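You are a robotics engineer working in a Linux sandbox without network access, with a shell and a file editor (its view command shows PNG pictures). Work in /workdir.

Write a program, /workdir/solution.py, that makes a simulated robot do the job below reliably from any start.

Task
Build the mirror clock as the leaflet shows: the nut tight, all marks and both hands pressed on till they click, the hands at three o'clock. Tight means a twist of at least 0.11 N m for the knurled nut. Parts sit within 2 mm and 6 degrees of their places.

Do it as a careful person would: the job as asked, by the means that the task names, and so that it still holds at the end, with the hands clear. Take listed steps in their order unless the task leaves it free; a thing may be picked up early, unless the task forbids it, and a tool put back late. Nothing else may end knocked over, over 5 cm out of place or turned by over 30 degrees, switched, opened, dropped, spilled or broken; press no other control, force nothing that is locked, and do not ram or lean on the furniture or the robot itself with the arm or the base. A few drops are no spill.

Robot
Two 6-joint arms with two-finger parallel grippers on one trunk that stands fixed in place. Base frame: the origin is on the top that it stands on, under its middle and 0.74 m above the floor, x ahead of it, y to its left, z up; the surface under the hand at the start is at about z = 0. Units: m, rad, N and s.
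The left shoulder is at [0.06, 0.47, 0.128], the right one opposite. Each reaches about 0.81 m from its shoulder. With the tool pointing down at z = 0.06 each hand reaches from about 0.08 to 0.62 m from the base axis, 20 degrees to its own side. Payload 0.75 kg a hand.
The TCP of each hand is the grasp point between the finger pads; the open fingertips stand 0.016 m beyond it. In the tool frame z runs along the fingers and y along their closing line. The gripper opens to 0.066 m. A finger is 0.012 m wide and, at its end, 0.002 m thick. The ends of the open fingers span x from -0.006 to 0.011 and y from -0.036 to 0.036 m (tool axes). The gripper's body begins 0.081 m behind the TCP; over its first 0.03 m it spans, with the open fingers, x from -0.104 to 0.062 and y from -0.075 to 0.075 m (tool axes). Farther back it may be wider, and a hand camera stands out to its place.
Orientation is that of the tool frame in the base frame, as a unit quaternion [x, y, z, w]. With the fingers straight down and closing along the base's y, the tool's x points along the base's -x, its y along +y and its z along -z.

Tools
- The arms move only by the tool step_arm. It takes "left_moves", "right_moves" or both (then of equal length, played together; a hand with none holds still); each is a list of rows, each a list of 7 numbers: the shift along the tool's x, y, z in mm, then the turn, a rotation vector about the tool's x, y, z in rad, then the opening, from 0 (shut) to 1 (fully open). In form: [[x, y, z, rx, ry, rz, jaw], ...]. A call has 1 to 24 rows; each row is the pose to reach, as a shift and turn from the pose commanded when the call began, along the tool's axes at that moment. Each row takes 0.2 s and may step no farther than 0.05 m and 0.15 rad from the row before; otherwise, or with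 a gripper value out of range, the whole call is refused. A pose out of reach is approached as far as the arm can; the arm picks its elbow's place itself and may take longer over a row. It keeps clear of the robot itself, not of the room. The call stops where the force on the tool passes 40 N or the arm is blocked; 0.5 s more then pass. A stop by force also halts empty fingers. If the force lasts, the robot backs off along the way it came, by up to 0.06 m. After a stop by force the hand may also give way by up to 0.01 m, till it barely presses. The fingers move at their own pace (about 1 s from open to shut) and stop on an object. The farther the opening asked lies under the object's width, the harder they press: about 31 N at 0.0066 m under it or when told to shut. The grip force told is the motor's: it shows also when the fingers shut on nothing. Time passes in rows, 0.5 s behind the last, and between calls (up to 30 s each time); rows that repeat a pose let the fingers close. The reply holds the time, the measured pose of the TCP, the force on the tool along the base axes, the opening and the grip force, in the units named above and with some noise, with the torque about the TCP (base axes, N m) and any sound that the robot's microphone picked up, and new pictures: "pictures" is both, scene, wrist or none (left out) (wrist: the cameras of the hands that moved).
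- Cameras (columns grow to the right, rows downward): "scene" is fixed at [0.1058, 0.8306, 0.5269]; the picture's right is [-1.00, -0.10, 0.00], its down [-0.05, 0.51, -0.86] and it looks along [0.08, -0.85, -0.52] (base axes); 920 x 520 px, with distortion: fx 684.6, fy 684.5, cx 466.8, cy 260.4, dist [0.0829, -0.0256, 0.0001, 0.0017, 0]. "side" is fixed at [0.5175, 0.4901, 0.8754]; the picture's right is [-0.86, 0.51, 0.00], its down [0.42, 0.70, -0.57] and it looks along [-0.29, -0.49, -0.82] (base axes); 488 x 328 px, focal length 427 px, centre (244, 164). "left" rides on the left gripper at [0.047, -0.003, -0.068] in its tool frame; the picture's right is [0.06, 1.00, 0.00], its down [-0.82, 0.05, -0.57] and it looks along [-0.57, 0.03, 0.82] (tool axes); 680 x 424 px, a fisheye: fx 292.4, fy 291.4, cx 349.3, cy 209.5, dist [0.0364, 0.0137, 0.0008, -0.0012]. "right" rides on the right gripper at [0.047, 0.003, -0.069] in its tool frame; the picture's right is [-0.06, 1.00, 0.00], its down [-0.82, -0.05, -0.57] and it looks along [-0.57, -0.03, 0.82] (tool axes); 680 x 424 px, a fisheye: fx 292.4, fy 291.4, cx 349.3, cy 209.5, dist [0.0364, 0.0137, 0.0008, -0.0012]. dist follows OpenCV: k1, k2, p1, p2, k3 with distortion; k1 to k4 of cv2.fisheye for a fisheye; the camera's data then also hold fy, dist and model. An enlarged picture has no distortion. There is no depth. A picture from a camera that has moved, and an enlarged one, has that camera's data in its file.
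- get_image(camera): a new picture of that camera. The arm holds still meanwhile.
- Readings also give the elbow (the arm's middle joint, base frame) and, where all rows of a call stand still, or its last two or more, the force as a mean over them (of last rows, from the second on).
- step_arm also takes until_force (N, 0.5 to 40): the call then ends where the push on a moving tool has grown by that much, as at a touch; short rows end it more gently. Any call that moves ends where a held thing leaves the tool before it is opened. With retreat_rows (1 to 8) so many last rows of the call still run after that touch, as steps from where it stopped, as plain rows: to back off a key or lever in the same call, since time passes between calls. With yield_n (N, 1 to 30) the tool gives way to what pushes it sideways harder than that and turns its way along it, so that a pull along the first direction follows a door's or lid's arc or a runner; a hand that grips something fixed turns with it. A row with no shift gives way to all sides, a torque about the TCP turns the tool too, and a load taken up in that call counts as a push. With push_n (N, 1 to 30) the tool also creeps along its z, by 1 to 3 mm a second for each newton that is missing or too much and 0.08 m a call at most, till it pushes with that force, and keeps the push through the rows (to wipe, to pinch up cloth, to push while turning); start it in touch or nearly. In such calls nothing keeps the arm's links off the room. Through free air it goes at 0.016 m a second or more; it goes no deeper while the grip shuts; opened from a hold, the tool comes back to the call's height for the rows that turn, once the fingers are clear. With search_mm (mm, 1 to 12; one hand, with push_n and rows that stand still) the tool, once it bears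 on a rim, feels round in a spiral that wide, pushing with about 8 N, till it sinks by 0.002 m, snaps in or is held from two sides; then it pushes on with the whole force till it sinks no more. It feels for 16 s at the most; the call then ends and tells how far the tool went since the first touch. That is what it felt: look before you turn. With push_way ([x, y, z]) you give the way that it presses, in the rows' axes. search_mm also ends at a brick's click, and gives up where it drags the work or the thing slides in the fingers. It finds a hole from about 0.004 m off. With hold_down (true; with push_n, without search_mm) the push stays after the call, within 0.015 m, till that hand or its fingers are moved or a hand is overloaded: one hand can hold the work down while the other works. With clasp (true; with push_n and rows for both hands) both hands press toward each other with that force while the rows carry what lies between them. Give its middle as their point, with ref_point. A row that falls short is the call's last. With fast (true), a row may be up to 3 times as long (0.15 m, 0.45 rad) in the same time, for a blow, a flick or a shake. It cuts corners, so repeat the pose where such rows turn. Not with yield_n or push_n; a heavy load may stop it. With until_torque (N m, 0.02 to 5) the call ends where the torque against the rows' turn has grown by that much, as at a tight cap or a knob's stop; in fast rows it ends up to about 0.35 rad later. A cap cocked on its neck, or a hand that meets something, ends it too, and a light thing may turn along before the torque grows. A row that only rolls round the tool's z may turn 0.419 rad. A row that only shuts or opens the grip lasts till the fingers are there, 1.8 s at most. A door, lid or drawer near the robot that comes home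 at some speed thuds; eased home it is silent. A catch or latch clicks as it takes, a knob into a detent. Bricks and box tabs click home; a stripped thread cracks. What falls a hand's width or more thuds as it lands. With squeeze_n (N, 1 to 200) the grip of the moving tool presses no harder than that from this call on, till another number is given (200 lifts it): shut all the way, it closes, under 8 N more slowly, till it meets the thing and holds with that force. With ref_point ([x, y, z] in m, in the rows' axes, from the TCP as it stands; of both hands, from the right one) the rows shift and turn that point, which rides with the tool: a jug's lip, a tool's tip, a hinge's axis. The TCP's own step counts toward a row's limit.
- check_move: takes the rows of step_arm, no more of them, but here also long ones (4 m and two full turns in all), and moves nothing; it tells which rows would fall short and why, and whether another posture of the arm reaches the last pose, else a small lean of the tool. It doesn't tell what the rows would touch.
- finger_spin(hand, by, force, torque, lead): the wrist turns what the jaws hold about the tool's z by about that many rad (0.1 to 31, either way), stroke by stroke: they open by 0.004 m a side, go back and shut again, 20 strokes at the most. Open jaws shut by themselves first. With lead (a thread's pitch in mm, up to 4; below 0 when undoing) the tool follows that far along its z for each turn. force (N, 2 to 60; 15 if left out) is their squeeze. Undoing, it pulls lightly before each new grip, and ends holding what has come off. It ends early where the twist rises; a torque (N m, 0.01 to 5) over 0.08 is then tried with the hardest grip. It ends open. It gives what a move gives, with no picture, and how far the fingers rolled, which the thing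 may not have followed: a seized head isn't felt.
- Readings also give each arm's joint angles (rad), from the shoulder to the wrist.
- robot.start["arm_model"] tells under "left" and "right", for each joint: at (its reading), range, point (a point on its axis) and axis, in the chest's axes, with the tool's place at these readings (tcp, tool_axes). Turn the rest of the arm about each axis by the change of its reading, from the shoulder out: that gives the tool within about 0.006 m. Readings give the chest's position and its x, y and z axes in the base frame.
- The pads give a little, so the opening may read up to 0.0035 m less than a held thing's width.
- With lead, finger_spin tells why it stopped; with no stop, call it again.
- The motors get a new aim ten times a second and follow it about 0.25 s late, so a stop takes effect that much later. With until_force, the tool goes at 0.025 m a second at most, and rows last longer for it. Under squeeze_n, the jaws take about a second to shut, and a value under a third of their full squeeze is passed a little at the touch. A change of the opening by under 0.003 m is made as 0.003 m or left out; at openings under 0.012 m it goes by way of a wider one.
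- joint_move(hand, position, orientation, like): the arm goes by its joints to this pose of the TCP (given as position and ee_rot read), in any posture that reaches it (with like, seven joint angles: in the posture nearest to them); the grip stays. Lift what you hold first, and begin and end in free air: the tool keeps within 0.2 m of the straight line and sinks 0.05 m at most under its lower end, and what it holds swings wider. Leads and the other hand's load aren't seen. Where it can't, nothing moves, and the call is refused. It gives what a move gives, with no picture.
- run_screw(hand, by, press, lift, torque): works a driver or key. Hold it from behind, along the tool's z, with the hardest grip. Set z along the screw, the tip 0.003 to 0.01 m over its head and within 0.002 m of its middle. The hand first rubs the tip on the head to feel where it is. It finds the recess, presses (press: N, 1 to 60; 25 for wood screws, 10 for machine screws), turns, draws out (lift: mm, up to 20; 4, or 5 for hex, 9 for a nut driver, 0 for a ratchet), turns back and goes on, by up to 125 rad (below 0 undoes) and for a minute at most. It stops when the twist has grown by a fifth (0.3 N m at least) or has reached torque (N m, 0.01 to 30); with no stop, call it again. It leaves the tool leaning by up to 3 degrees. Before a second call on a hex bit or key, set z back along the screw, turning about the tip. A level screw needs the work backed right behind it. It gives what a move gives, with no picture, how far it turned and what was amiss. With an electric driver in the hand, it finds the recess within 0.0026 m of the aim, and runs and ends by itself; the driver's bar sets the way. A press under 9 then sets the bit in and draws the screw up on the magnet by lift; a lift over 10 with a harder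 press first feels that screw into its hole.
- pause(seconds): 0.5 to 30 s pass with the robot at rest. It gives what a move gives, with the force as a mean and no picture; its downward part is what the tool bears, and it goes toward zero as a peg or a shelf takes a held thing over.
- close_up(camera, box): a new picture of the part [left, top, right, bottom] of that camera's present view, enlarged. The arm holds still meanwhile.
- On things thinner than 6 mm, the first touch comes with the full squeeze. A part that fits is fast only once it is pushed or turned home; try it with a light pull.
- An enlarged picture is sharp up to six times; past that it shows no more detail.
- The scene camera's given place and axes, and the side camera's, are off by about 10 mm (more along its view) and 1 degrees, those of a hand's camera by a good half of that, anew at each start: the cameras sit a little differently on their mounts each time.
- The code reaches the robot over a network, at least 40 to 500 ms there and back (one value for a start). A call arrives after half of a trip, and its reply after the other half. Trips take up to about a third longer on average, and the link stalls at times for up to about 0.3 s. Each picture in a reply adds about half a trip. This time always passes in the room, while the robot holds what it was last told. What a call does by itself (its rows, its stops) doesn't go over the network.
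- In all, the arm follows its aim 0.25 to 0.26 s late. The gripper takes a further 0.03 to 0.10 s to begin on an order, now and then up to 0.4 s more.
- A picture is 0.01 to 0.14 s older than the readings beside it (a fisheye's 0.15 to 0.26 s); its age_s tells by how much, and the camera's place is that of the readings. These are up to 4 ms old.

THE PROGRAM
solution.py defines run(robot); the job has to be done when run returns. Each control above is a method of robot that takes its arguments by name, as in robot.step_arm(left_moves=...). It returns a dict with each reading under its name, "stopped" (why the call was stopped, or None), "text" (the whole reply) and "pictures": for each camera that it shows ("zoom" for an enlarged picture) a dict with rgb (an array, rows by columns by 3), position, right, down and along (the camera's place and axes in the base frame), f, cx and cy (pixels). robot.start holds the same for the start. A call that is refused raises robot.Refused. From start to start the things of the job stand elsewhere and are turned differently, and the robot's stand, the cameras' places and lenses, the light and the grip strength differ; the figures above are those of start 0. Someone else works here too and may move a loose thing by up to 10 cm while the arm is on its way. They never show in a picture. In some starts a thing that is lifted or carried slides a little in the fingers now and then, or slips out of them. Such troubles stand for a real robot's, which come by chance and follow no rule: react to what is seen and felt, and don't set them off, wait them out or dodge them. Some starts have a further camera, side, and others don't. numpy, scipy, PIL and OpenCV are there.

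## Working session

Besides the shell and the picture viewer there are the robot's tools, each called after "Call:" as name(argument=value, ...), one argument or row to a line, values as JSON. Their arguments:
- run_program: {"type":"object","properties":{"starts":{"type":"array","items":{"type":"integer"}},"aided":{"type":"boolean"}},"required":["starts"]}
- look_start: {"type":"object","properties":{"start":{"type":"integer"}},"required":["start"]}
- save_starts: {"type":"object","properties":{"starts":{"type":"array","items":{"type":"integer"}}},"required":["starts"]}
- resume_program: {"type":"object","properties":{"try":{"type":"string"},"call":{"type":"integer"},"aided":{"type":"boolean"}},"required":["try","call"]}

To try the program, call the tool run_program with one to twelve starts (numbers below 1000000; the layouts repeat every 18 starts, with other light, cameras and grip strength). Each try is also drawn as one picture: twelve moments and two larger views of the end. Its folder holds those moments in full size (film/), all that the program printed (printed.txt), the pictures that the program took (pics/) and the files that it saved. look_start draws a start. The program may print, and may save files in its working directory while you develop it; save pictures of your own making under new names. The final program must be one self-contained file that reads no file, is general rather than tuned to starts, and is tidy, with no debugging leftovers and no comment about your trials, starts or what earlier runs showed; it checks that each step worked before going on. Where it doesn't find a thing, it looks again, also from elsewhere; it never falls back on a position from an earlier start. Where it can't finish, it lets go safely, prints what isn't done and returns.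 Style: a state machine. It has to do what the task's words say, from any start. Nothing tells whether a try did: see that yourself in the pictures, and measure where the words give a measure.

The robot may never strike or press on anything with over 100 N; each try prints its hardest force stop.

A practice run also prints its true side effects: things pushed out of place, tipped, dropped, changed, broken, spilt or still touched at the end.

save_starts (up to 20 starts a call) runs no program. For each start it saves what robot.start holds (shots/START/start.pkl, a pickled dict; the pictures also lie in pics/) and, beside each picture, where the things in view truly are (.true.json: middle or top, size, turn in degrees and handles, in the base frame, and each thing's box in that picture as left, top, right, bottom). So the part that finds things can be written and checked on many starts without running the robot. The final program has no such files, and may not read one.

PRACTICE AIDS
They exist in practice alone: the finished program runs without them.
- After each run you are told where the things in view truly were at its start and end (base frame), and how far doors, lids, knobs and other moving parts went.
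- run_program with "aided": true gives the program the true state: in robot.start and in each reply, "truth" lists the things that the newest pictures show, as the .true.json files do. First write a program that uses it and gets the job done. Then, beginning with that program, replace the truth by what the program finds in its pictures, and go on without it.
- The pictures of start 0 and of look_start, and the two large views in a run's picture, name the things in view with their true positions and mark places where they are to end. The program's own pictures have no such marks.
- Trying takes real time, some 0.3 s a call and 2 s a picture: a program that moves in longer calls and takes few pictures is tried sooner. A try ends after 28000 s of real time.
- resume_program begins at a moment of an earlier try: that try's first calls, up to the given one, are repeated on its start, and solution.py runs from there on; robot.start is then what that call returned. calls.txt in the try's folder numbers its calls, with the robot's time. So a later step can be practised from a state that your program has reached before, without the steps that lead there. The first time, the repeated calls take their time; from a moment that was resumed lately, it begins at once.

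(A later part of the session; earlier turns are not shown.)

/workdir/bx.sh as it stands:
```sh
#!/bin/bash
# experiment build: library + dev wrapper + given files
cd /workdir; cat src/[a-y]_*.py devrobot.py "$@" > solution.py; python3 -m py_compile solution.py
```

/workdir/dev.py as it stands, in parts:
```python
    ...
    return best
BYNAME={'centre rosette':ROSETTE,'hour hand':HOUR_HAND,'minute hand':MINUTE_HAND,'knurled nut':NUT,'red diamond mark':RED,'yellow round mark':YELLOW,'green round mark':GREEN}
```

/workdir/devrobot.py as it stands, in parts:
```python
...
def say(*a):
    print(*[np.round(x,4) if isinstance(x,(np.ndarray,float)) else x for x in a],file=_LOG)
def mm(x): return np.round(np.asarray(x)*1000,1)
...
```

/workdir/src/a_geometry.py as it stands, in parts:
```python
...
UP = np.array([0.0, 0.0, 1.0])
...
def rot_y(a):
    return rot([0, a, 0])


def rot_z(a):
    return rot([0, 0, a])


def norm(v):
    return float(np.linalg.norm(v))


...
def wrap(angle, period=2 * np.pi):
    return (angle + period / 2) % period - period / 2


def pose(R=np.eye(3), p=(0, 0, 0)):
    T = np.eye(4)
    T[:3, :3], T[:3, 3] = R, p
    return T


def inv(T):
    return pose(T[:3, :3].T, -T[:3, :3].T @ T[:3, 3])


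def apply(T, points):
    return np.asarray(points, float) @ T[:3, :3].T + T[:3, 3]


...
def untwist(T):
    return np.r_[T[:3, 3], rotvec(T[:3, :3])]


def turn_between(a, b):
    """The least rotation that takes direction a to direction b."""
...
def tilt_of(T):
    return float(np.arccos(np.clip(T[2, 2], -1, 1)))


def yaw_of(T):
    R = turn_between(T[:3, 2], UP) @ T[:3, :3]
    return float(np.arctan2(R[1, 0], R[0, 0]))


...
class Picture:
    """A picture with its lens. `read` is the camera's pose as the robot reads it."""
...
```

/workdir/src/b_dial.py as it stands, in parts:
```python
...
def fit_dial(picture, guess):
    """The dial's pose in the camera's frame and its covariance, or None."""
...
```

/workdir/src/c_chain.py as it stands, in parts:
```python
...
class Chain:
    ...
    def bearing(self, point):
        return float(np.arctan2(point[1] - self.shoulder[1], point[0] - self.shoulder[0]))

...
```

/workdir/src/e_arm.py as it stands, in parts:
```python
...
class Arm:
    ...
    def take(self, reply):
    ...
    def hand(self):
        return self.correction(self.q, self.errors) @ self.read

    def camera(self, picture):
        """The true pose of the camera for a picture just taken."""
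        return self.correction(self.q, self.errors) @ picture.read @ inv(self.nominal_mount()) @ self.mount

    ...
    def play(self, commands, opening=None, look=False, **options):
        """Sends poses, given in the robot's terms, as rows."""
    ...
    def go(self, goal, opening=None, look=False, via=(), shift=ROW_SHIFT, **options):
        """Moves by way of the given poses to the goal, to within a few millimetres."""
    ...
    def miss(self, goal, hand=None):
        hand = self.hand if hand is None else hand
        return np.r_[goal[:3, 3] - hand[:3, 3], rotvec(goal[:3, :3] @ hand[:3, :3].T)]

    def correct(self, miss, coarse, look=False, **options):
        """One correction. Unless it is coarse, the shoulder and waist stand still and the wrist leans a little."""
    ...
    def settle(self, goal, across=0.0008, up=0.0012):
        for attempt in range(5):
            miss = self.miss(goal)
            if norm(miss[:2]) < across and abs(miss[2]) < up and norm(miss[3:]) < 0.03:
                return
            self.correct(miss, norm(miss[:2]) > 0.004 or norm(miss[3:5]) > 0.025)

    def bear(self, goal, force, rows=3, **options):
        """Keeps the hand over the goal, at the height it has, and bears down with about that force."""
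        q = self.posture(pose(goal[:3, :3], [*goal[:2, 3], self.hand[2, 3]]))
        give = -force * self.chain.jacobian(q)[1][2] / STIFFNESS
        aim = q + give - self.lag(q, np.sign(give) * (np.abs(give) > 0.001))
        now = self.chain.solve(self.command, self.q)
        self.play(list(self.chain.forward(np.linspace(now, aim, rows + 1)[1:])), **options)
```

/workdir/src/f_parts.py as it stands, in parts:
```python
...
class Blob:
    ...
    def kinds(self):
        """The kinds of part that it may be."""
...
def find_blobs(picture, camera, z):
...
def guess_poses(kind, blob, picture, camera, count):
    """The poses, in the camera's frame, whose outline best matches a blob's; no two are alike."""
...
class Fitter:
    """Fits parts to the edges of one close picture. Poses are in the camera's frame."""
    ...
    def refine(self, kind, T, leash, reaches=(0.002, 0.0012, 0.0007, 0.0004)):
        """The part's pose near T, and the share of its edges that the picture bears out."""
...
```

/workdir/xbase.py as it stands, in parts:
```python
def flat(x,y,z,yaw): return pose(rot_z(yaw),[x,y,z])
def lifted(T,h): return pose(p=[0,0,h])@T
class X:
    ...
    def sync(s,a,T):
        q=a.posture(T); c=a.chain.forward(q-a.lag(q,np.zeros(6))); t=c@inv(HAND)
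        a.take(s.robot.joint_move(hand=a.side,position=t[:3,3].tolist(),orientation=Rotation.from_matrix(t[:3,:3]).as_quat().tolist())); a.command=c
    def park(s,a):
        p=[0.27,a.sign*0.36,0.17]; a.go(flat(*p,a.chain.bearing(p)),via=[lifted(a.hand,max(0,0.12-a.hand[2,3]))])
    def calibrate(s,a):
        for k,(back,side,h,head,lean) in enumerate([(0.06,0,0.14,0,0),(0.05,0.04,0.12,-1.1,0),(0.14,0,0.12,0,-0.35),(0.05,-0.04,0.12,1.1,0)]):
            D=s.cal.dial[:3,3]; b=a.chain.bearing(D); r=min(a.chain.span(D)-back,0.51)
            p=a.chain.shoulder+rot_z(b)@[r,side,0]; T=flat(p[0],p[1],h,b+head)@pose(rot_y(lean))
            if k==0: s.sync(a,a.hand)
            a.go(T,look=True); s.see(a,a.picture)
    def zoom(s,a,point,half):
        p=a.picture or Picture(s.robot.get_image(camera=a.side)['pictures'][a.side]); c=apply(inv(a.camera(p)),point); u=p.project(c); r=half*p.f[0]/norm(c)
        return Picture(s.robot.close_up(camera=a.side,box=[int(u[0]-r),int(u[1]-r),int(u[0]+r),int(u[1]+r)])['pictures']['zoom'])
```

```bash
cd /workdir && cat > e5.py <<'E'
def photo(x,a):
    a.picture=Picture(x.robot.get_image(camera=a.side)['pictures'][a.side]); return a.picture
def refit(x,a,kind,Tw,half):
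    p=x.zoom(a,apply(Tw,kind.middle if kind.symmetry<4 else [0.025,0,0.003]),half); cam=a.camera(p); F=Fitter(p,a.mount,a.width)
    T0=inv(cam)@Tw
    best=max((F.refine(kind,T,lambda T:np.r_[(cam@T)[:2,2]-Tw[:2,2]]/0.03,reaches=(0.004,0.002,0.0012,0.0007,0.0004)) for T in [T0]),key=lambda r:r[1])
    return cam@best[0],best[1]
def seek(x,a,kind,c):
    p=x.zoom(a,c,0.055 if kind.symmetry>4 else 0.04); cam=a.camera(p); F=Fitter(p,a.mount,a.width); best=None
    for b in sorted(find_blobs(p,cam,c[2]),key=lambda b:norm(b.place-c)):
        if kind in b.kinds():
            for T in guess_poses(kind,b,p,cam,4):
                W=cam@T
                if tilt_of(W)>0.1: W=pose(turn_between(W[:3,2],UP)@W[:3,:3],W[:3,3])
                T,s=F.refine(kind,inv(cam)@W,lambda T:np.r_[(cam@T)[:2,2]/0.005,((cam@T)[2,3]-0.008)/0.001])
                if best is None or s>best[1]: best=(cam@T,s)
            break
    return best
def tr(x,name): return [{k:v for k,v in t.items() if k not in('box','size','name')} for t in x.robot.truth if name in t['name']]
def dialnow(x,a):
    p=photo(x,a); cam=a.camera(p); f=fit_dial(p,inv(cam)@x.cal.dial)
    if f is None: say('no dial'); return x.cal.dial
    D=cam@f[0]; say('dial',mm(D[:3,3]),'tilt',mm(D[:2,2]),'yaw',round(yaw_of(D),4),f[2]); return D
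def carry(x,a,kind,name,t,grip_z,turn,opening,top):
    c=np.array(t['centre']); say('=====',t)
    a.go(flat(*c,a.chain.bearing(c))@pose(p=[-0.012,0,0.05]),opening=0.066,via=[lifted(a.hand,max(0,0.12-a.hand[2,3]))],look=True,squeeze_n=200)
    W,s=seek(x,a,kind,c); say('seen',mm(W[:3,3]),np.degrees(yaw_of(W)),s)
    D=x.cal.dial; sym=kind.symmetry or 0.01; best=None
    goal_yaw=yaw_of(D)+(-np.pi/2 if kind is HOUR_HAND else 0)
    for k in range(int(round(2*np.pi/sym)) if kind is not NUT else 1):
      for flip in (0,np.pi):
        yaw=yaw_of(W)+turn+k*sym+flip if kind is not NUT else a.chain.bearing(c)
        G=flat(*W[:2,3],W[2,3]+grip_z,yaw)
        if kind is NUT: G=G@pose(p=[-0.003,0,0])
        for j in range(int(round(2*np.pi/sym)) if kind is not NUT else 1):
            Y=goal_yaw+turn+j*sym+flip if kind is not NUT else a.chain.bearing(D[:3,3])
            cost=wrap(yaw-a.chain.bearing(c))**2+wrap(Y-a.chain.bearing(D[:3,3]))**2
            if best is None or cost<best[0]: best=cost,G,Y
    _,G,Y=best
    a.go(lifted(G,0.012),opening=opening,via=[lifted(G,0.04)]); a.settle(lifted(G,0.008),0.001); a.correct(a.miss(G),True); a.settle(G,0.001,0.001); say('grasp miss',mm(a.miss(G)))
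    a.play([a.command],opening=0); held=inv(a.hand)@W; held[1,3]=0
    H=flat(*D[:2,3],D[2,3]+top+grip_z+0.008,Y)@pose(p=[-held[0,3],0,0])
    a.go(H,via=[lifted(G,0.03),lifted(G,0.09),lifted(H,0.02)]); a.settle(H)
    D=dialnow(x,a); W,s=refit(x,a,kind,a.hand@held,0.05 if kind is not NUT else 0.025); say('held',mm(untwist(held)),'->',mm(untwist(inv(a.hand)@W)),s); held=inv(a.hand)@W
    P=flat(*D[:3,3],goal_yaw+(wrap(yaw_of(W)-goal_yaw)-wrap(yaw_of(W)-goal_yaw,sym) if kind is not NUT else yaw_of(W)-goal_yaw))
    H=P@inv(held)
    return H,held,D
def lower(x,a,H,z0,z1):
    for z in np.arange(z0,z1-1e-4,-0.004):
        a.settle(lifted(H,z),0.0007,0.0015); m=a.miss(H); say('z',mm(z),'hand-goal',mm(-m))
        if -m[2]>z+0.003: break
def push(x,a,H,forces):
    for f in forces:
        a.bear(H,f); say('f',f,'hand-goal',mm(-a.miss(H)))
        if 'snap' in a.text or 'click' in a.text: return True
def shot(x,a,D):
    photo(x,a); x.zoom(a,D[:3,3]+[0,0,0.02],0.035)
@guarded
def run(robot):
    T0=robot.start['truth']; x=X(robot)
    x.park(x.L); x.calibrate(x.R); x.park(x.R); x.calibrate(x.L); x.park(x.L)
    odd=[t for t in T0 if t['tilt']>3]
    for a in x.arms:
        for b,span,lean in ((-0.35,0.22,0.45),(-1.2,0.24,0.45),(-0.8,0.40,0.35)):
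            p=a.chain.shoulder*[1,1,0]+rot_z(a.sign*b)@[span,0,0.2]
            a.go(flat(*p,a.sign*b)@pose(rot_y(lean)),opening=0.066,look=True)
        if odd:
          for t in T0:
            c=np.array(t['centre'])
            if c[1]*a.sign<0 or not(t['tilt']>3 or 'red' in t['name']) or a.chain.span(c)<0.15 or norm(c[:2])<0.13: continue
            say('=====',t)
            for head,lean in ((0,0),(1.5,0),(-1.2,-0.4))[:3 if t['tilt'] else 1]:
                G=flat(*c,a.chain.bearing(c)+head)@pose(rot_y(lean))@pose(p=[-0.012,0,0.05])
                a.go(G,opening=0.066,via=[lifted(a.hand,max(0,0.11-a.hand[2,3]))],look=True); x.zoom(a,c,0.04 if 'rosette' in t['name'] else 0.03)
        x.park(a)
    if odd: return
    by={t['name']:t for t in T0}
    a=x.L; H,held,D=carry(x,a,ROSETTE,'rosette',by['centre rosette'],0.003,0,0.066,0.038)
    lower(x,a,H,0.042,0.002); push(x,a,H,(3,6)); a.bear(H,0); a.play([a.command],opening=0.062); a.go(lifted(H,0.05),look=True); shot(x,a,D); say(tr(x,'rosette')); x.park(a)
    a=x.R; H,held,D=carry(x,a,NUT,'nut',by['knurled nut'],0.0025,0,0.045,0.038)
    lower(x,a,H,0.042,0.018); push(x,a,H,(3,)); shot(x,a,D)
    for k in range(4):
        r=robot.finger_spin(hand='right',by=31,force=15,torque=0.16,lead=1.25); a.take(r); a.command=a.read; say('hand-goal',mm(-a.miss(H))); a.play([a.command],opening=a.width,look=True); shot(x,a,D); say(tr(x,'nut'),tr(x,'rosette'))
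        if 'twist' in r['text'] and k>0: break
    a.go(lifted(H,0.06),opening=0.04); x.sync(a,lifted(H,0.07)); x.park(a)
    for a,kind,name,z1 in ((x.L,HOUR_HAND,'hour hand',0.022),(x.R,MINUTE_HAND,'minute hand',0.030)):
        H,held,D=carry(x,a,kind,name,by[name],0.003,0,0.04,0.038)
        lower(x,a,H,0.042,z1); shot(x,a,D); ok=push(x,a,H,(3,6,9,12)); a.bear(H,0); a.play([a.command],opening=0.032); h=-a.miss(H)[2]
        a.go(lifted(H,h+0.015),look=True); shot(x,a,D); say(tr(x,name))
        if not ok:
            a.play([a.command],opening=0.007); a.settle(lifted(H,h+0.013)); a.correct(a.miss(lifted(H,h+0.009)),False); push(x,a,H,(3,8,13,18,22,26,30))
            a.go(lifted(H,h+0.02)); a.play([a.command],opening=0.05,look=True); shot(x,a,D); say(tr(x,name))
        a.go(lifted(H,0.08)); x.park(a)
E
./bx.sh xbase.py e5.py
```

```text
(no output)
```

Call:
run_program(
  starts=[12,15,11,4,5,0],
  aided=true,
)

```text
start 12: the program ran to its end; ended at 69 s after 39 calls; force stops 0; side effects: mc rosette is still touched; picture: runs/010_start12/film.png
truly, at the start (base frame, m): centre rosette middle [0.289, 0.242, 0.013], turned -156.0 degrees; yellow round mark middle [0.197, -0.231, 0.016], turned -20.0 degrees; green round mark middle [0.204, -0.302, 0.016], turned 37.0 degrees; red diamond mark middle [0.22, -0.182, 0.016], turned -39.0 degrees; green round mark middle [0.135, -0.162, 0.016], turned -161.0 degrees; yellow round mark middle [0.127, -0.332, 0.016], turned -167.0 degrees; red diamond mark middle [0.078, -0.273, 0.016], turned -139.0 degrees; yellow round mark middle [0.172, 0.162, 0.016], turned 29.0 degrees; green round mark middle [0.17, 0.22, 0.016], turned 46.0 degrees; red diamond mark middle [0.17, 0.28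, 0.016], turned 63.0 degrees; green round mark middle [0.15, 0.329, 0.016], turned 48.0 degrees; yellow round mark middle [0.091, 0.235, 0.016], turned -153.0 degrees; red diamond mark middle [0.104, 0.169, 0.016], turned -18.0 degrees; knurled nut middle [0.245, -0.347, 0.013], turned -174.0 degrees; hour hand middle [0.292, 0.159, 0.013], turned 175.0 degrees; minute hand middle [0.294, -0.207, 0.015], turned 41.0 degrees
truly, at the end (base frame, m): centre rosette middle [0.209, -0.011, 0.084], turned 162.0 degrees; yellow round mark middle [0.197, -0.231, 0.016], turned -20.0 degrees; green round mark middle [0.204, -0.302, 0.016], turned 37.0 degrees; red diamond mark middle [0.22, -0.182, 0.016], turned -39.0 degrees; green round mark middle [0.135, -0.162, 0.016], turned -161.0 degrees; yellow round mark middle [0.127, -0.332, 0.016], turned -167.0 degrees; red diamond mark middle [0.078, -0.273, 0.016], turned -139.0 degrees; yellow round mark middle [0.172, 0.162, 0.016], turned 29.0 degrees; green round mark middle [0.17, 0.22, 0.016], turned 46.0 degrees; red diamond mark middle [0.17, 0.28, 0.016], turned 63.0 degrees; green round mark middle [0.15, 0.329, 0.016], turned 48.0 degrees; yellow round mark middle [0.091, 0.235, 0.016], turned -153.0 degrees; red diamond mark middle [0.104, 0.169, 0.016], turned -18.0 degrees; knurled nut middle [0.245, -0.347, 0.013], turned -174.0 degrees; hour hand middle [0.292, 0.159, 0.013], turned 175.0 degrees; minute hand middle [0.294, -0.207, 0.015], turned 41.0 degrees
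r(p,a.mount,a.width)
  File "solution.py", line 1032, in zoom
    return Picture(s.robot.close_up(camera=a.side,box=[int(u[0]-r),int(u[1]-r),int(u[0]+r),int(u[1]+r)])['pictures']['zoom'])
                   ~~~~~~~~~~~~~~~~^^^^^^^^^^^^^^^^^^^^^^^^^^^^^^^^^^^^^^^^^^^^^^^^^^^^^^^^^^^^^^^^^^^^^
  File "solution.py", line 980, in call
    r=getattr(s._r,name)(**kw)
    return self._answer()
           ~~~~~~~~~~~~^^
Refused: -14 is not a number from 0 to 424

start 15: the program ran to its end; ended at 437 s after 190 calls; force stops 0; side effects: mc minute is still touched; picture: runs/010_start15/film.png
truly, at the start (base frame, m): centre rosette middle [0.405, 0.161, 0.013], turned -23.0 degrees; yellow round mark middle [0.21, -0.271, 0.016], turned -169.0 degrees; green round mark middle [0.217, -0.317, 0.016], turned -165.0 degrees; red diamond mark middle [0.27, -0.182, 0.016], turned -39.0 degrees; green round mark middle [0.134, -0.19, 0.016], turned -116.0 degrees; yellow round mark middle [0.168, -0.3, 0.016], turned -5.0 degrees; red diamond mark middle [0.165, -0.24, 0.016], turned 12.0 degrees; yellow round mark middle [0.222, 0.162, 0.016], turned 29.0 degrees; green round mark middle [0.198, 0.208, 0.016], turned 4.0 degrees; red diamond mark middle [0.22, 0.28, 0.016], turned 63.0 degrees; green round mark middle [0.17, 0.317, 0.016], turned -91.0 degrees; yellow round mark middle [0.009, 0.163, 0.008], turned -157.0 degrees; red diamond mark middle [0.165, 0.16, 0.016], turned 114.0 degrees; knurled nut middle [0.275, -0.264, 0.013], turned -49.0 degrees; hour hand middle [0.308, 0.191, 0.013], turned 70.0 degrees; minute hand middle [0.346, -0.235, 0.015], turned -170.0 degrees
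truly, at the end (base frame, m): centre rosette middle [0.272, -0.361, 0.045], turned 73.0 degrees; yellow round mark middle [0.213, -0.265, 0.016], turned -170.0 degrees; green round mark middle [0.217, -0.317, 0.016], turned -165.0 degrees; red diamond mark middle [0.27, -0.182, 0.016], turned -39.0 degrees; green round mark middle [0.134, -0.19, 0.016], turned -116.0 degrees; yellow round mark middle [0.168, -0.3, 0.016], turned -5.0 degrees; red diamond mark middle [0.165, -0.24, 0.016], turned 12.0 degrees; yellow round mark middle [0.222, 0.162, 0.016], turned 29.0 degrees; green round mark middle [0.198, 0.208, 0.016], turned 4.0 degrees; red diamond mark middle [0.22, 0.28, 0.016], turned 63.0 degrees; green round mark middle [0.17, 0.317, 0.016], turned -91.0 degrees; yellow round mark middle [0.009, 0.163, 0.008], turned -157.0 degrees; red diamond mark middle [0.165, 0.16, 0.016], turned 114.0 degrees; knurled nut middle [0.273, -0.362, 0.059], turned -64.0 degrees; hour hand middle [0.257, -0.035, 0.013], turned -90.0 degrees; minute hand middle [0.294, -0.01, 0.087], turned -90.0 degrees
r(p,a.mount,a.width)
  File "solution.py", line 1032, in zoom
    return Picture(s.robot.close_up(camera=a.side,box=[int(u[0]-r),int(u[1]-r),int(u[0]+r),int(u[1]+r)])['pictures']['zoom'])
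                   ~~~~~~~~~~~~~~~~^^^^^^^^^^^^^^^^^^^^^^^^^^^^^^^^^^^^^^^^^^^^^^^^^^^^^^^^^^^^^^^^^^^^^
  File "solution.py", line 980, in call
    r=getattr(s._r,name)(**kw)
    return self._answer()
           ~~~~~~~~~~~~^^
Refused: -82 is not a number from 0 to 424

start 11: the program ran to its end; ended at 93 s after 45 calls; force stops 0; side effects: none; picture: runs/010_start11/film.png
truly, at the start (base frame, m): centre rosette middle [0.427, 0.195, 0.013], turned -176.0 degrees; yellow round mark middle [0.272, -0.342, 0.016], turned -73.0 degrees; green round mark middle [0.232, -0.467, 0.011], turned 177.0 degrees; red diamond mark middle [0.348, -0.274, 0.016], turned -6.0 degrees; green round mark middle [0.213, -0.27, 0.016], turned 97.0 degrees; yellow round mark middle [0.177, -0.465, 0.011], turned -173.0 degrees; red diamond mark middle [0.215, -0.34, 0.016], turned 12.0 degrees; yellow round mark middle [0.272, 0.062, 0.016], turned 29.0 degrees; green round mark middle [0.27, 0.12, 0.016], turned 46.0 degrees; red diamond mark middle [0.27, 0.18, 0.016], turned 63.0 degrees; green round mark middle [0.218, 0.205, 0.016], turned 152.0 degrees; yellow round mark middle [0.115, 0.109, 0.008], turned 101.0 degrees; red diamond mark middle [0.164, 0.095, 0.012], turned -160.0 degrees; knurled nut middle [0.334, -0.453, 0.011], turned -72.0 degrees; hour hand middle [0.325, 0.081, 0.013], turned 117.0 degrees; minute hand middle [0.396, -0.335, 0.015], turned -170.0 degrees
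truly, at the end (base frame, m): centre rosette middle [0.427, 0.195, 0.013], turned -176.0 degrees; yellow round mark middle [0.272, -0.342, 0.016], turned -73.0 degrees; green round mark middle [0.232, -0.467, 0.011], turned 177.0 degrees; red diamond mark middle [0.348, -0.274, 0.016], turned -6.0 degrees; green round mark middle [0.213, -0.27, 0.016], turned 97.0 degrees; yellow round mark middle [0.177, -0.465, 0.011], turned -173.0 degrees; red diamond mark middle [0.215, -0.34, 0.016], turned 12.0 degrees; yellow round mark middle [0.272, 0.062, 0.016], turned 29.0 degrees; green round mark middle [0.27, 0.12, 0.016], turned 46.0 degrees; red diamond mark middle [0.27, 0.18, 0.016], turned 63.0 degrees; green round mark middle [0.218, 0.205, 0.016], turned 152.0 degrees; yellow round mark middle [0.115, 0.109, 0.008], turned 101.0 degrees; red diamond mark middle [0.164, 0.095, 0.012], turned -160.0 degrees; knurled nut middle [0.334, -0.453, 0.011], turned -72.0 degrees; hour hand middle [0.325, 0.081, 0.013], turned 117.0 degrees; minute hand middle [0.396, -0.335, 0.015], turned -170.0 degrees

start 4: the program ran to its end; ended at 75 s after 35 calls; force stops 0; side effects: none; picture: runs/010_start4/film.png
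truly, at the start (base frame, m): centre rosette middle [0.403, 0.262, 0.013], turned 17.0 degrees; yellow round mark middle [0.272, -0.292, 0.016], turned -73.0 degrees; green round mark middle [0.274, -0.352, 0.016], turned -56.0 degrees; red diamond mark middle [0.32, -0.232, 0.016], turned -39.0 degrees; green round mark middle [0.246, -0.235, 0.016], turned -163.0 degrees; yellow round mark middle [0.202, -0.351, 0.016], turned -22.0 degrees; red diamond mark middle [0.154, -0.277, 0.01], turned 100.0 degrees; yellow round mark middle [0.272, 0.112, 0.016], turned 29.0 degrees; green round mark middle [0.262, 0.215, 0.016], turned -163.0 degrees; red diamond mark middle [0.277, 0.288, 0.013], turned 74.0 degrees; green round mark middle [0.185, 0.239, 0.016], turned -43.0 degrees; yellow round mark middle [0.06, 0.162, 0.008], turned 127.0 degrees; red diamond mark middle [0.057, 0.071, 0.008], turned -61.0 degrees; knurled nut middle [0.381, -0.365, 0.013], turned -31.0 degrees; hour hand middle [0.404, 0.152, 0.013], turned 29.0 degrees; minute hand middle [0.415, -0.286, 0.015], turned -164.0 degrees
truly, at the end (base frame, m): centre rosette middle [0.403, 0.262, 0.013], turned 17.0 degrees; yellow round mark middle [0.272, -0.292, 0.016], turned -73.0 degrees; green round mark middle [0.274, -0.352, 0.016], turned -56.0 degrees; red diamond mark middle [0.32, -0.232, 0.016], turned -39.0 degrees; green round mark middle [0.246, -0.235, 0.016], turned -163.0 degrees; yellow round mark middle [0.202, -0.351, 0.016], turned -22.0 degrees; red diamond mark middle [0.154, -0.277, 0.01], turned 100.0 degrees; yellow round mark middle [0.272, 0.112, 0.016], turned 29.0 degrees; green round mark middle [0.262, 0.215, 0.016], turned -163.0 degrees; red diamond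 mark middle [0.277, 0.288, 0.013], turned 74.0 degrees; green round mark middle [0.185, 0.239, 0.016], turned -43.0 degrees; yellow round mark middle [0.06, 0.162, 0.008], turned 127.0 degrees; red diamond mark middle [0.057, 0.071, 0.008], turned -61.0 degrees; knurled nut middle [0.381, -0.365, 0.013], turned -31.0 degrees; hour hand middle [0.404, 0.152, 0.013], turned 29.0 degrees; minute hand middle [0.415, -0.286, 0.015], turned -164.0 degrees

start 5: the program ran to its end; ended at 66 s after 32 calls; force stops 0; side effects: none; picture: runs/010_start5/film.png
truly, at the start (base frame, m): centre rosette middle [0.352, 0.383, 0.012], turned -26.0 degrees; yellow round mark middle [0.272, -0.192, 0.016], turned -73.0 degrees; green round mark middle [0.271, -0.244, 0.016], turned -137.0 degrees; red diamond mark middle [0.339, -0.174, 0.016], turned -97.0 degrees; green round mark middle [0.196, -0.13, 0.016], turned 65.0 degrees; yellow round mark middle [0.205, -0.286, 0.016], turned 0.0 degrees; red diamond mark middle [0.215, -0.19, 0.016], turned 12.0 degrees; yellow round mark middle [0.284, 0.189, 0.016], turned -8.0 degrees; green round mark middle [0.29, 0.253, 0.016], turned 34.0 degrees; red diamond mark middle [0.28, 0.334, 0.016], turned -4.0 degrees; green round mark middle [0.166, 0.358, 0.012], turned -150.0 degrees; yellow round mark middle [0.121, 0.293, 0.008], turned -74.0 degrees; red diamond mark middle [0.164, 0.21, 0.011], turned -48.0 degrees; knurled nut middle [0.32, -0.308, 0.009], turned 164.0 degrees; hour hand middle [0.385, 0.239, 0.013], turned 89.0 degrees; minute hand middle [0.414, -0.163, 0.015], turned -161.0 degrees
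truly, at the end (base frame, m): centre rosette middle [0.352, 0.383, 0.012], turned -26.0 degrees; yellow round mark middle [0.272, -0.192, 0.016], turned -73.0 degrees; green round mark middle [0.271, -0.244, 0.016], turned -137.0 degrees; red diamond mark middle [0.339, -0.174, 0.016], turned -97.0 degrees; green round mark middle [0.196, -0.13, 0.016], turned 65.0 degrees; yellow round mark middle [0.205, -0.286, 0.016], turned 0.0 degrees; red diamond mark middle [0.215, -0.19, 0.016], turned 12.0 degrees; yellow round mark middle [0.284, 0.189, 0.016], turned -8.0 degrees; green round mark middle [0.29, 0.253, 0.016], turned 34.0 degrees; red diamond mark middle [0.28, 0.334, 0.016], turned -4.0 degrees; green round mark middle [0.166, 0.358, 0.012], turned -150.0 degrees; yellow round mark middle [0.121, 0.293, 0.008], turned -74.0 degrees; red diamond mark middle [0.164, 0.21, 0.011], turned -48.0 degrees; knurled nut middle [0.32, -0.308, 0.009], turned 164.0 degrees; hour hand middle [0.385, 0.239, 0.013], turned 89.0 degrees; minute hand middle [0.414, -0.163, 0.015], turned -161.0 degrees
^^^^^^^^^^^^^^^^^^^
  File "solution.py", line 1032, in zoom
    return Picture(s.robot.close_up(camera=a.side,box=[int(u[0]-r),int(u[1]-r),int(u[0]+r),int(u[1]+r)])['pictures']['zoom'])
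                   ~~~~~~~~~~~~~~~~^^^^^^^^^^^^^^^^^^^^^^^^^^^^^^^^^^^^^^^^^^^^^^^^^^^^^^^^^^^^^^^^^^^^^
  File "solution.py", line 980, in call
    r=getattr(s._r,name)(**kw)
    return self._answer()
           ~~~~~~~~~~~~^^
Refused: -100 is not a number from 0 to 424

start 0: the program ran to its end; ended at 98 s after 45 calls; force stops 0; side effects: none; picture: runs/010_start0/film.png
truly, at the start (base frame, m): centre rosette middle [0.378, 0.243, 0.013], turned -49.0 degrees; yellow round mark middle [0.259, -0.241, 0.016], turned -152.0 degrees; green round mark middle [0.287, -0.365, 0.011], turned -179.0 degrees; red diamond mark middle [0.32, -0.182, 0.016], turned -39.0 degrees; green round mark middle [0.157, -0.161, 0.011], turned -91.0 degrees; yellow round mark middle [0.165, -0.278, 0.012], turned -74.0 degrees; red diamond mark middle [0.215, -0.24, 0.016], turned 12.0 degrees; yellow round mark middle [0.272, 0.162, 0.016], turned 29.0 degrees; green round mark middle [0.27, 0.22, 0.016], turned 46.0 degrees; red diamond mark middle [0.158, 0.359, 0.008], turned -61.0 degrees; green round mark middle [0.117, 0.213, 0.008], turned 60.0 degrees; yellow round mark middle [0.218, 0.183, 0.016], turned 1.0 degrees; red diamond mark middle [0.115, 0.106, 0.008], turned -130.0 degrees; knurled nut middle [0.374, -0.329, 0.013], turned 102.0 degrees; hour hand middle [0.372, 0.149, 0.013], turned 147.0 degrees; minute hand middle [0.399, -0.248, 0.015], turned 155.0 degrees
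truly, at the end (base frame, m): centre rosette middle [0.378, 0.243, 0.013], turned -49.0 degrees; yellow round mark middle [0.259, -0.241, 0.016], turned -152.0 degrees; green round mark middle [0.287, -0.365, 0.011], turned -179.0 degrees; red diamond mark middle [0.32, -0.182, 0.016], turned -39.0 degrees; green round mark middle [0.157, -0.161, 0.011], turned -91.0 degrees; yellow round mark middle [0.165, -0.278, 0.012], turned -74.0 degrees; red diamond mark middle [0.215, -0.24, 0.016], turned 12.0 degrees; yellow round mark middle [0.272, 0.162, 0.016], turned 29.0 degrees; green round mark middle [0.27, 0.22, 0.016], turned 46.0 degrees; red diamond mark middle [0.158, 0.359, 0.008], turned -61.0 degrees; green round mark middle [0.117, 0.213, 0.008], turned 60.0 degrees; yellow round mark middle [0.218, 0.183, 0.016], turned 1.0 degrees; red diamond mark middle [0.115, 0.106, 0.008], turned -130.0 degrees; knurled nut middle [0.374, -0.329, 0.013], turned 102.0 degrees; hour hand middle [0.372, 0.149, 0.013], turned 147.0 degrees; minute hand middle [0.399, -0.248, 0.015], turned 155.0 degrees
```

```bash
cd /workdir && grep -n "=====" runs/010_start15/log.txt | cut -c1-60; grep -v "^dial pred" runs/010_start15/log.txt | awk '/=====.*rosette/{p=1} p' | grep -v "^  \[.*step_.*n2\] .* 31\.[0-9]  $" | cut -c1-420 | head -90
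```

```text
32:===== {'name': 'centre rosette', 'centre': [0.405, 0.161,
103:===== {'name': 'knurled nut', 'centre': [0.275, -0.264, 
173:===== {'name': 'hour hand', 'centre': [0.308, 0.191, 0.0
251:===== {'name': 'minute hand', 'centre': [0.346, -0.235, 
===== {'name': 'centre rosette', 'centre': [0.405, 0.161, 0.013], 'size': [0.052, 0.055, 0.01], 'yaw': -23.0, 'tilt': 0, 'foot_top_z': [0.008, 0.018]}
  [22 step_ l t56 n8 pic15] {'squeeze_n': 200} [402.1 167.4  77.5] F [-7.8, 7.4, -0.6] w 0.066 0.0  
  [23 close_up pic16]
seen [404.4 162.3  10.7] 30.8316 0.6909
  [24 step_ l t58 n2]  [411.1 159.2  42. ] F [1.7, -0.9, 3.3] w 0.066 0.0  
  [25 step_ l t59 n2]  [406.7 156.5  34.5] F [0.7, 0.9, 2.7] w 0.066 0.1  
  [26 step_ l t61 n2]  [406.4 157.6  35.1] F [-5.8, 4.7, -2.5] w 0.066 0.1  
  [27 step_ l t62 n2]  [407.1 155.1  36.2] F [-4.0, 3.0, -0.8] w 0.066 0.0  
  [28 step_ l t63 n2]  [407.9 156.   36.5] F [1.6, -1.9, 0.3] w 0.066 0.0  
  [29 step_ l t64 n2]  [407.1 156.3  27.7] F [0.6, -2.8, 3.9] w 0.066 0.0  
grasp miss [ 0.4 -0.   0.5 -1.9  1.1 -3.5]
  [30 step_ l t66 n1]  [406.9 156.3  27. ] F [-2.4, 0.6, 2.8] w 0.0507 32.9  
  [31 step_ l t69 n10]  [257.1 -19.5 107.1] F [0.7, -2.0, 3.9] w 0.0507 32.6  
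  [32 step_ l t70 n2]  [257.6 -17.4  99.8] F [3.5, -7.0, 1.4] w 0.0507 33.0  
  [33 get_image pic17]
dial [258.9  -9.9  36.2] tilt [ 1.7 -1.1] yaw 0.0045 63
  [34 close_up pic18]
held [   0.5    0.    -1.8    0.2    3.6 1255.6] -> [   0.3    0.4   -2.6    0.8    5.1 1254.4] 0.6364
  [35 step_ l t73 n2]  [258.1 -17.   96.2] F [2.2, -5.7, 3.2] w 0.0507 32.9  
z 42.0 hand-goal [ 0.2 -0.2 42.7 -2.7 -9.5 -2.3]
  [36 step_ l t74 n2]  [258.2 -16.6  92.3] F [3.0, -6.2, 3.1] w 0.0507 33.2  
z 38.0 hand-goal [ 0.3  0.2 38.8 -2.6 -9.6  3.7]
  [37 step_ l t75 n2]  [257.7 -15.8  83.2] F [3.5, -10.3, 1.1] w 0.0507 32.8  
  [38 step_ l t76 n2]  [256.8 -16.5  87.8] F [-3.7, 8.3, -4.3] w 0.0507 32.9  
  [39 step_ l t78 n2]  [258.1 -17.4  88.6] F [1.1, -3.1, 0.3] w 0.0507 32.5  
  [40 step_ l t79 n2]  [258.  -16.5  85.9] F [3.6, -9.2, 2.0] w 0.0507 32.7  
  [41 step_ l t80 n2]  [258.1 -15.9  88.8] F [-3.3, 8.8, -3.1] w 0.0507 32.7  
z 34.0 hand-goal [  0.3   0.9  35.3  -2.2 -12.4  -1.4]
  [42 step_ l t81 n2]  [257.5 -17.6  84.1] F [2.9, -7.2, 2.6] w 0.0507 33.1  
  [43 step_ l t82 n2]  [256.9 -15.8  82.9] F [-1.3, 0.9, -1.4] w 0.0507 33.3  
  [44 step_ l t84 n2]  [258.3 -17.2  83.1] F [4.3, -10.5, 1.5] w 0.0507 32.8  
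  [45 step_ l t85 n2]  [258.3 -17.1  83. ] F [4.8, -8.5, 1.0] w 0.0507 32.5  
  [46 step_ l t86 n2]  [257.1 -14.9  82.4] F [-1.2, 3.7, -1.8] w 0.0507 32.8  
z 30.0 hand-goal [-0.7  1.8 28.9 -4.2 -8.6  2.2]
  [47 step_ l t87 n2]  [257.2 -15.5  78.8] F [3.1, -8.5, 2.2] w 0.0507 33.2  
  [48 step_ l t89 n2]  [257.8 -15.5  77.4] F [-1.3, 0.9, -1.2] w 0.0507 32.9  
  [49 step_ l t90 n2]  [258.2 -16.1  77.6] F [-0.1, 1.1, -3.8] w 0.0507 33.0  
  [50 step_ l t91 n2]  [256.9 -16.6  79.7] F [-2.9, 6.2, -4.1] w 0.0507 33.0  
  [51 step_ l t92 n2]  [258.1 -17.5  80.1] F [3.6, -8.2, -0.2] w 0.0507 32.9  
z 26.0 hand-goal [  0.5  -1.   26.5 -19.9 -17.4  -0.1]
  [52 step_ l t94 n2]  [257.4 -15.7  74.9] F [-5.8, 14.3, -2.3] w 0.0507 32.7  
  [53 step_ l t95 n2]  [258.8 -16.4  74.9] F [2.7, -4.0, 1.2] w 0.0507 32.6  
  [54 step_ l t96 n2]  [258.3 -17.9  74.9] F [1.2, -2.7, -0.7] w 0.0507 32.9  
  [55 step_ l t98 n2]  [257.1 -15.7  74.9] F [-3.0, 7.4, -2.1] w 0.0507 32.8  
  [56 step_ l t99 n2]  [258.3 -16.2  74.9] F [-1.0, 1.9, -1.0] w 0.0507 32.4  
z 22.0 hand-goal [ 0.4  0.6 21.5  3.  -1.5 -0.4]
  [57 step_ l t100 n2]  [258.1 -17.1  72.4] F [3.8, -7.0, 2.8] w 0.0507 33.0  
z 18.0 hand-goal [ 0.2 -0.4 19.  -4.3 -1.5  1. ]
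  [58 step_ l t102 n2]  [257.9 -17.   67.7] F [2.8, -8.1, 2.1] w 0.0507 32.8  
z 14.0 hand-goal [ -0.   -0.4  14.3 -11.4  -1.5   4.9]
  [59 step_ l t103 n2]  [258.6 -16.9  65.6] F [1.0, -4.6, 2.4] w 0.0507 33.3  
  [60 step_ l t104 n2]  [257.7 -16.5  60.8] F [2.7, -9.2, 1.2] w 0.0507 32.8  
  [61 step_ l t105 n2]  [258.5 -16.9  64.8] F [-2.3, 9.7, -2.7] w 0.0507 32.6  
  [62 step_ l t106 n2]  [257.4 -16.7  61.8] F [4.5, -8.4, 0.9] w 0.0507 32.6  
  [63 step_ l t108 n2]  [258.3 -15.8  62.8] F [-2.1, 7.2, -2.9] w 0.0507 32.8  
z 10.0 hand-goal [ 0.4  0.8  9.3 -9.7 -2.8  3.9]
  [64 step_ l t109 n2]  [257.4 -16.5  59.1] F [3.4, -8.8, 2.0] w 0.0507 32.4  
z 6.0 hand-goal [ -0.4  -0.    5.6 -15.8  -1.2  -0.1]
  [65 step_ l t110 n2]  [257.9 -15.9  56.5] F [3.5, -6.8, 2.2] w 0.0507 32.9  
z 2.0 hand-goal [  0.1   0.6   3.  -18.   -4.6  -2.4]
  [66 step_ l t112 n3]  [258.  -15.8  53.9] F [-2.9, 9.3, 3.6] w 0.0507 32.9  
f 3 hand-goal [ 0.1  0.9  0.5 -1.9  1.4 -2.8]
  [67 step_ l t113 n3]  [258.  -15.8  53.9] F [-4.2, 8.2, 10.0] w 0.0507 32.4  
f 6 hand-goal [ 0.1  0.9  0.5 -1.9  1.4 -2.9]
  [68 step_ l t114 n3]  [258.  -15.8  53.9] F [-4.4, 8.9, -3.2] w 0.0507 32.9  
  [69 step_ l t116 n1]  [258.  -15.8  54.1] F [-3.3, 9.6, -1.3] w 0.0616 0.2  
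  [70 step_ l t117 n3 pic19]  [257.6 -15.9 100.6] F [1.8, -5.2, -3.3] w 0.0616 0.0  
  [71 get_image pic20]
  [72 close_up pic21]
[{'centre': [0.258, -0.009, 0.041], 'yaw': -54.0, 'tilt': 0, 'foot_top_z': [0.036, 0.046]}]
  [73 step_ l t121 n12]  [278.3 356.8 185.7] F [4.8, -4.1, 2.1] w 0.0616 0.0  
===== {'name': 'knurled nut', 'centre': [0.275, -0.264, 0.013], 'size': [0.025, 0.025, 0.009], 'yaw': -49.0, 'tilt': 0, 'foot_top_z': [0.008, 0.017]}
  [74 step_ r t124 n6 pic22] {'squeeze_n': 200} [ 269.9 -270.1   81.3] F [1.4, 0.1, 4.7] w 0.066 0.1  
  [75 close_up pic23]
seen [ 276.1 -264.5    8.1] -11.0039 0.6475
  [76 step_ r t126 n2]  [ 277.2 -263.3   40.4] F [0.6, 0.8, 3.4] w 0.045 0.1  
  [77 step_ r t127 n2]  [ 276.5 -263.8   34.4] F [3.4, 3.5, 1.2] w 0.045 0.1  
  [78 step_ r t128 n2]  [ 278.5 -262.3   27.3] F [-5.6, -2.9, 0.4] w 0.045 0.1  
  [79 step_ r t129 n2]  [ 276.1 -265.2   24. ] F [4.1, 4.6, 1.0] w 0.045 0.7  
  [80 step_ r t130 n2]  [ 276.2 -264.1   26. ] F [-2.0, -2.4, -2.6] w 0.045 0.0  
grasp miss [ 0.6 -0.1 -0.3 -3.   5.7  2.1]
  [81 step_ r t132 n1]  [ 276.9 -263.1   26.4] F [1.5, 0.4, 0.1] w 0.0242 32.7  
  [82 step_ r t135 n11]  [257.7 -11.4 100.5] F [0.3, 0.6, 3.5] w 0.0242 33.4  
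  [83 step_ r t136 n2]  [258.5 -11.6  96.4] F [2.8, 6.1, 2.1] w 0.0242 33.2  
  [84 step_ r t137 n2]  [258.  -11.2  96.4] F [-1.0, -2.2, -2.9] w 0.0242 32.6  
  [85 step_ r t139 n2]  [259.4  -9.5 102.2] F [-4.3, -9.5, -2.4] w 0.0242 32.8  
  [86 step_ r t140 n2]  [259.1  -9.5  98.8] F [2.7, 6.6, 0.8] w 0.0242 33.3  
  [87 step_ r t141 n2]  [259.   -9.5  98.6] F [3.3, 5.7, 0.7] w 0.0242 33.1  
  [88 get_image pic24]
dial [259.5 -11.5  36.9] tilt [-0.5 -0.3] yaw 0.0049 56
```

View /workdir/runs/010_start15/film.png

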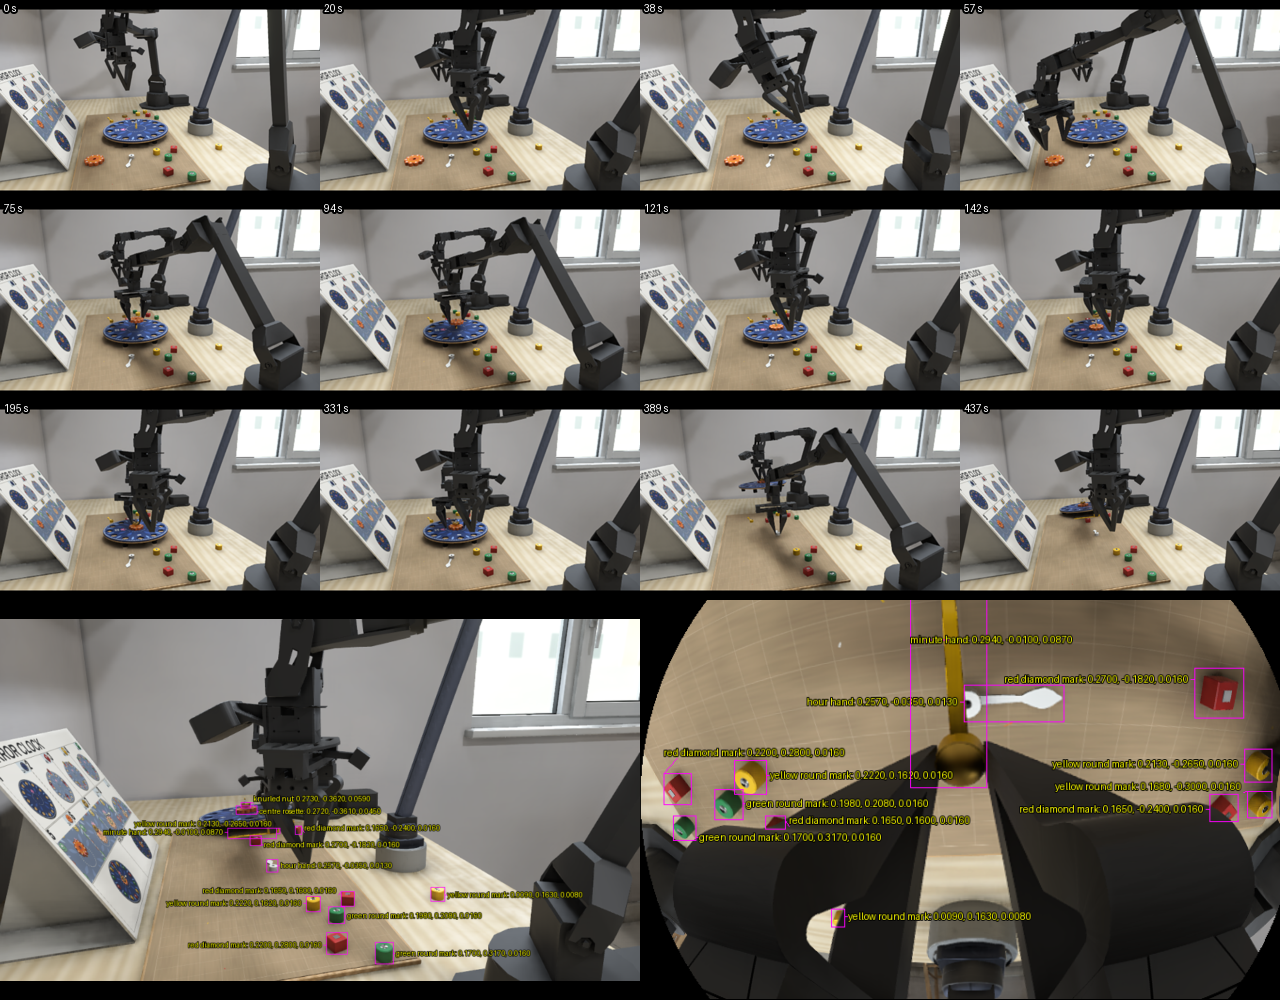

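```bash
cd /workdir && sed -n '128,172p' runs/010_start15/log.txt | grep -v "^  \[.*step_.*n2\] " | cut -c1-700; cat runs/010_start15/printed.txt | head -5 | cut -c1-300
```

```text
z 34.0 hand-goal [ 0.2 -0.4 34.1  0.5  1.   3.6]
z 30.0 hand-goal [ 0.   0.3 30.5  7.7  1.1 -1. ]
z 26.0 hand-goal [-0.4  0.3 25.4 14.8  0.8  4.2]
z 22.0 hand-goal [ 0.3  0.2 22.7 18.2 -4.1 -1.6]
z 18.0 hand-goal [ 0.  -0.  16.5  2.   1.9  5.6]
  [101 step_ r t157 n3]  [259.9  -9.6  67.1] F [2.6, 5.2, 10.5] w 0.0237 33.1  
f 3 hand-goal [ 0.  -0.  16.5  2.1  1.9  1.2]
  [102 get_image pic26]
  [103 close_up pic27]
  [104 finge r t195 n0] {'by': 31, 'force': 15, 'torque': 0.16, 'lead': 1.25} [259.  -13.   68.2] F [-1.2, -1.6, 1.3] w 0.0242 12.7 the arm has no room for the strokes ['fingers rolled: 2.67', 'strokes: 5', 'stopped: the arm has no room for the strokes']
hand-goal [    1.2     1.8    17.7    43.     48.  -3090.7]
  [105 step_ r t197 n1 pic28]  [258.7 -13.6  68.3] F [1.0, 4.2, 2.1] w 0.0247 2.6  
  [106 get_image pic29]
  [107 close_up pic30]
[{'centre': [0.258, -0.011, 0.055], 'yaw': 172.0, 'tilt': 0, 'foot_top_z': [0.05, 0.059]}, {'centre': [0.346, -0.235, 0.015], 'yaw': -170.0, 'tilt': 0, 'foot_top_z': [0.008, 0.021]}] [{'centre': [0.258, -0.01, 0.041], 'yaw': -54.0, 'tilt': 0, 'foot_top_z': [0.036, 0.046]}]
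  [108 finge r t232 n0] {'by': 31, 'force': 15, 'torque': 0.16, 'lead': 1.25} [258.7 -13.9  68.3] F [1.4, 3.3, 1.1] w 0.0242 12.7 the arm has no room for the strokes ['fingers rolled: 0.052', 'strokes: 3', 'stopped: the arm has no room for the strokes']
hand-goal [    0.6     1.     17.8    15.9    55.7 -3103.9]
  [109 step_ r t234 n1 pic31]  [258.8 -13.8  68.3] F [1.4, 3.4, 0.0] w 0.0244 2.5  
  [110 get_image pic32]
  [111 close_up pic33]
[{'centre': [0.258, -0.011, 0.055], 'yaw': 172.0, 'tilt': 0, 'foot_top_z': [0.05, 0.059]}, {'centre': [0.346, -0.235, 0.015], 'yaw': -170.0, 'tilt': 0, 'foot_top_z': [0.008, 0.021]}] [{'centre': [0.258, -0.01, 0.041], 'yaw': -54.0, 'tilt': 0, 'foot_top_z': [0.036, 0.046]}]
  [112 finge r t292 n0] {'by': 31, 'force': 15, 'torque': 0.16, 'lead': 1.25} [260.8 -12.6  51.8] F [1.2, 4.3, 3.8] w 0.0515 12.5 the arm has no room for the strokes ['fingers rolled: 0.052', 'strokes: 3', 'stopped: the arm has no room for the strokes']
hand-goal [    2.4     2.3     1.4   -35.9    50.2 -3129.2]
  [113 step_ r t294 n1 pic34]  [260.9 -12.9  52.1] F [-0.9, 0.0, 2.6] w 0.052 3.7  
  [114 get_image pic35]
  [115 close_up pic36]
[{'centre': [0.258, -0.012, 0.055], 'yaw': 172.0, 'tilt': 0, 'foot_top_z': [0.05, 0.059]}, {'centre': [0.346, -0.235, 0.014], 'yaw': -170.0, 'tilt': 0, 'foot_top_z': [0.008, 0.021]}] [{'centre': [0.259, -0.013, 0.041], 'yaw': -56.0, 'tilt': 0, 'foot_top_z': [0.036, 0.046]}]
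  [116 finge r t331 n0] {'by': 31, 'force': 15, 'torque': 0.16, 'lead': 1.25} [262.7 -12.6  52.8] F [-0.1, 0.0, 1.1] w 0.066 0.1 the force on the tool changed by as much as was asked; the commanded pose is now the measured one ['stopped: the force on the tool changed by as much as was asked; the commanded pose is now the measured one', 'fingers rolled: 0.209', 'strokes: 1']
hand-goal [    4.      2.1     2.4   -67.     17.8 -3137.5]
  [117 step_ r t332 n1 pic37]  [262.1 -14.4  53.1] F [-1.3, -0.1, -0.2] w 0.066 0.1  
  [118 get_image pic38]
  [119 close_up pic39]
[{'centre': [0.258, -0.012, 0.055], 'yaw': 172.0, 'tilt': 0, 'foot_top_z': [0.05, 0.059]}, {'centre': [0.346, -0.235, 0.015], 'yaw': -170.0, 'tilt': 0, 'foot_top_z': [0.008, 0.021]}] [{'centre': [0.259, -0.012, 0.041], 'yaw': -68.0, 'tilt': 0, 'foot_top_z': [0.036, 0.046]}]
  [120 step_ r t338 n23]  [257.1  -8.5 111.6] F [2.0, 7.4, -7.4] w 0.0528 33.3  
  [121 joint r t339 n0]  [256.7 -10.6 112.4] F [-2.9, -6.6, -7.1] w 0.0528 32.7  
  [122 step_ r t342 n11]  [ 274.7 -358.8  184.2] F [5.6, 3.8, -1.5] w 0.0528 33.1  
r(p,a.mount,a.width)
  File "solution.py", line 1032, in zoom
    return Picture(s.robot.close_up(camera=a.side,box=[int(u[0]-r),int(u[1]-r),int(u[0]+r),int(u[1]+r)])['pictures']['zoom'])
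                   ~~~~~~~~~~~~~~~~^^^^^^^^^^^^^^^^^^^^^^^^^^^^^^^^^^^^^^^^^^^^^^^^^^^^^^^^^^^^^^^^^^^^^
  File "solution.py", line 980, in call
```

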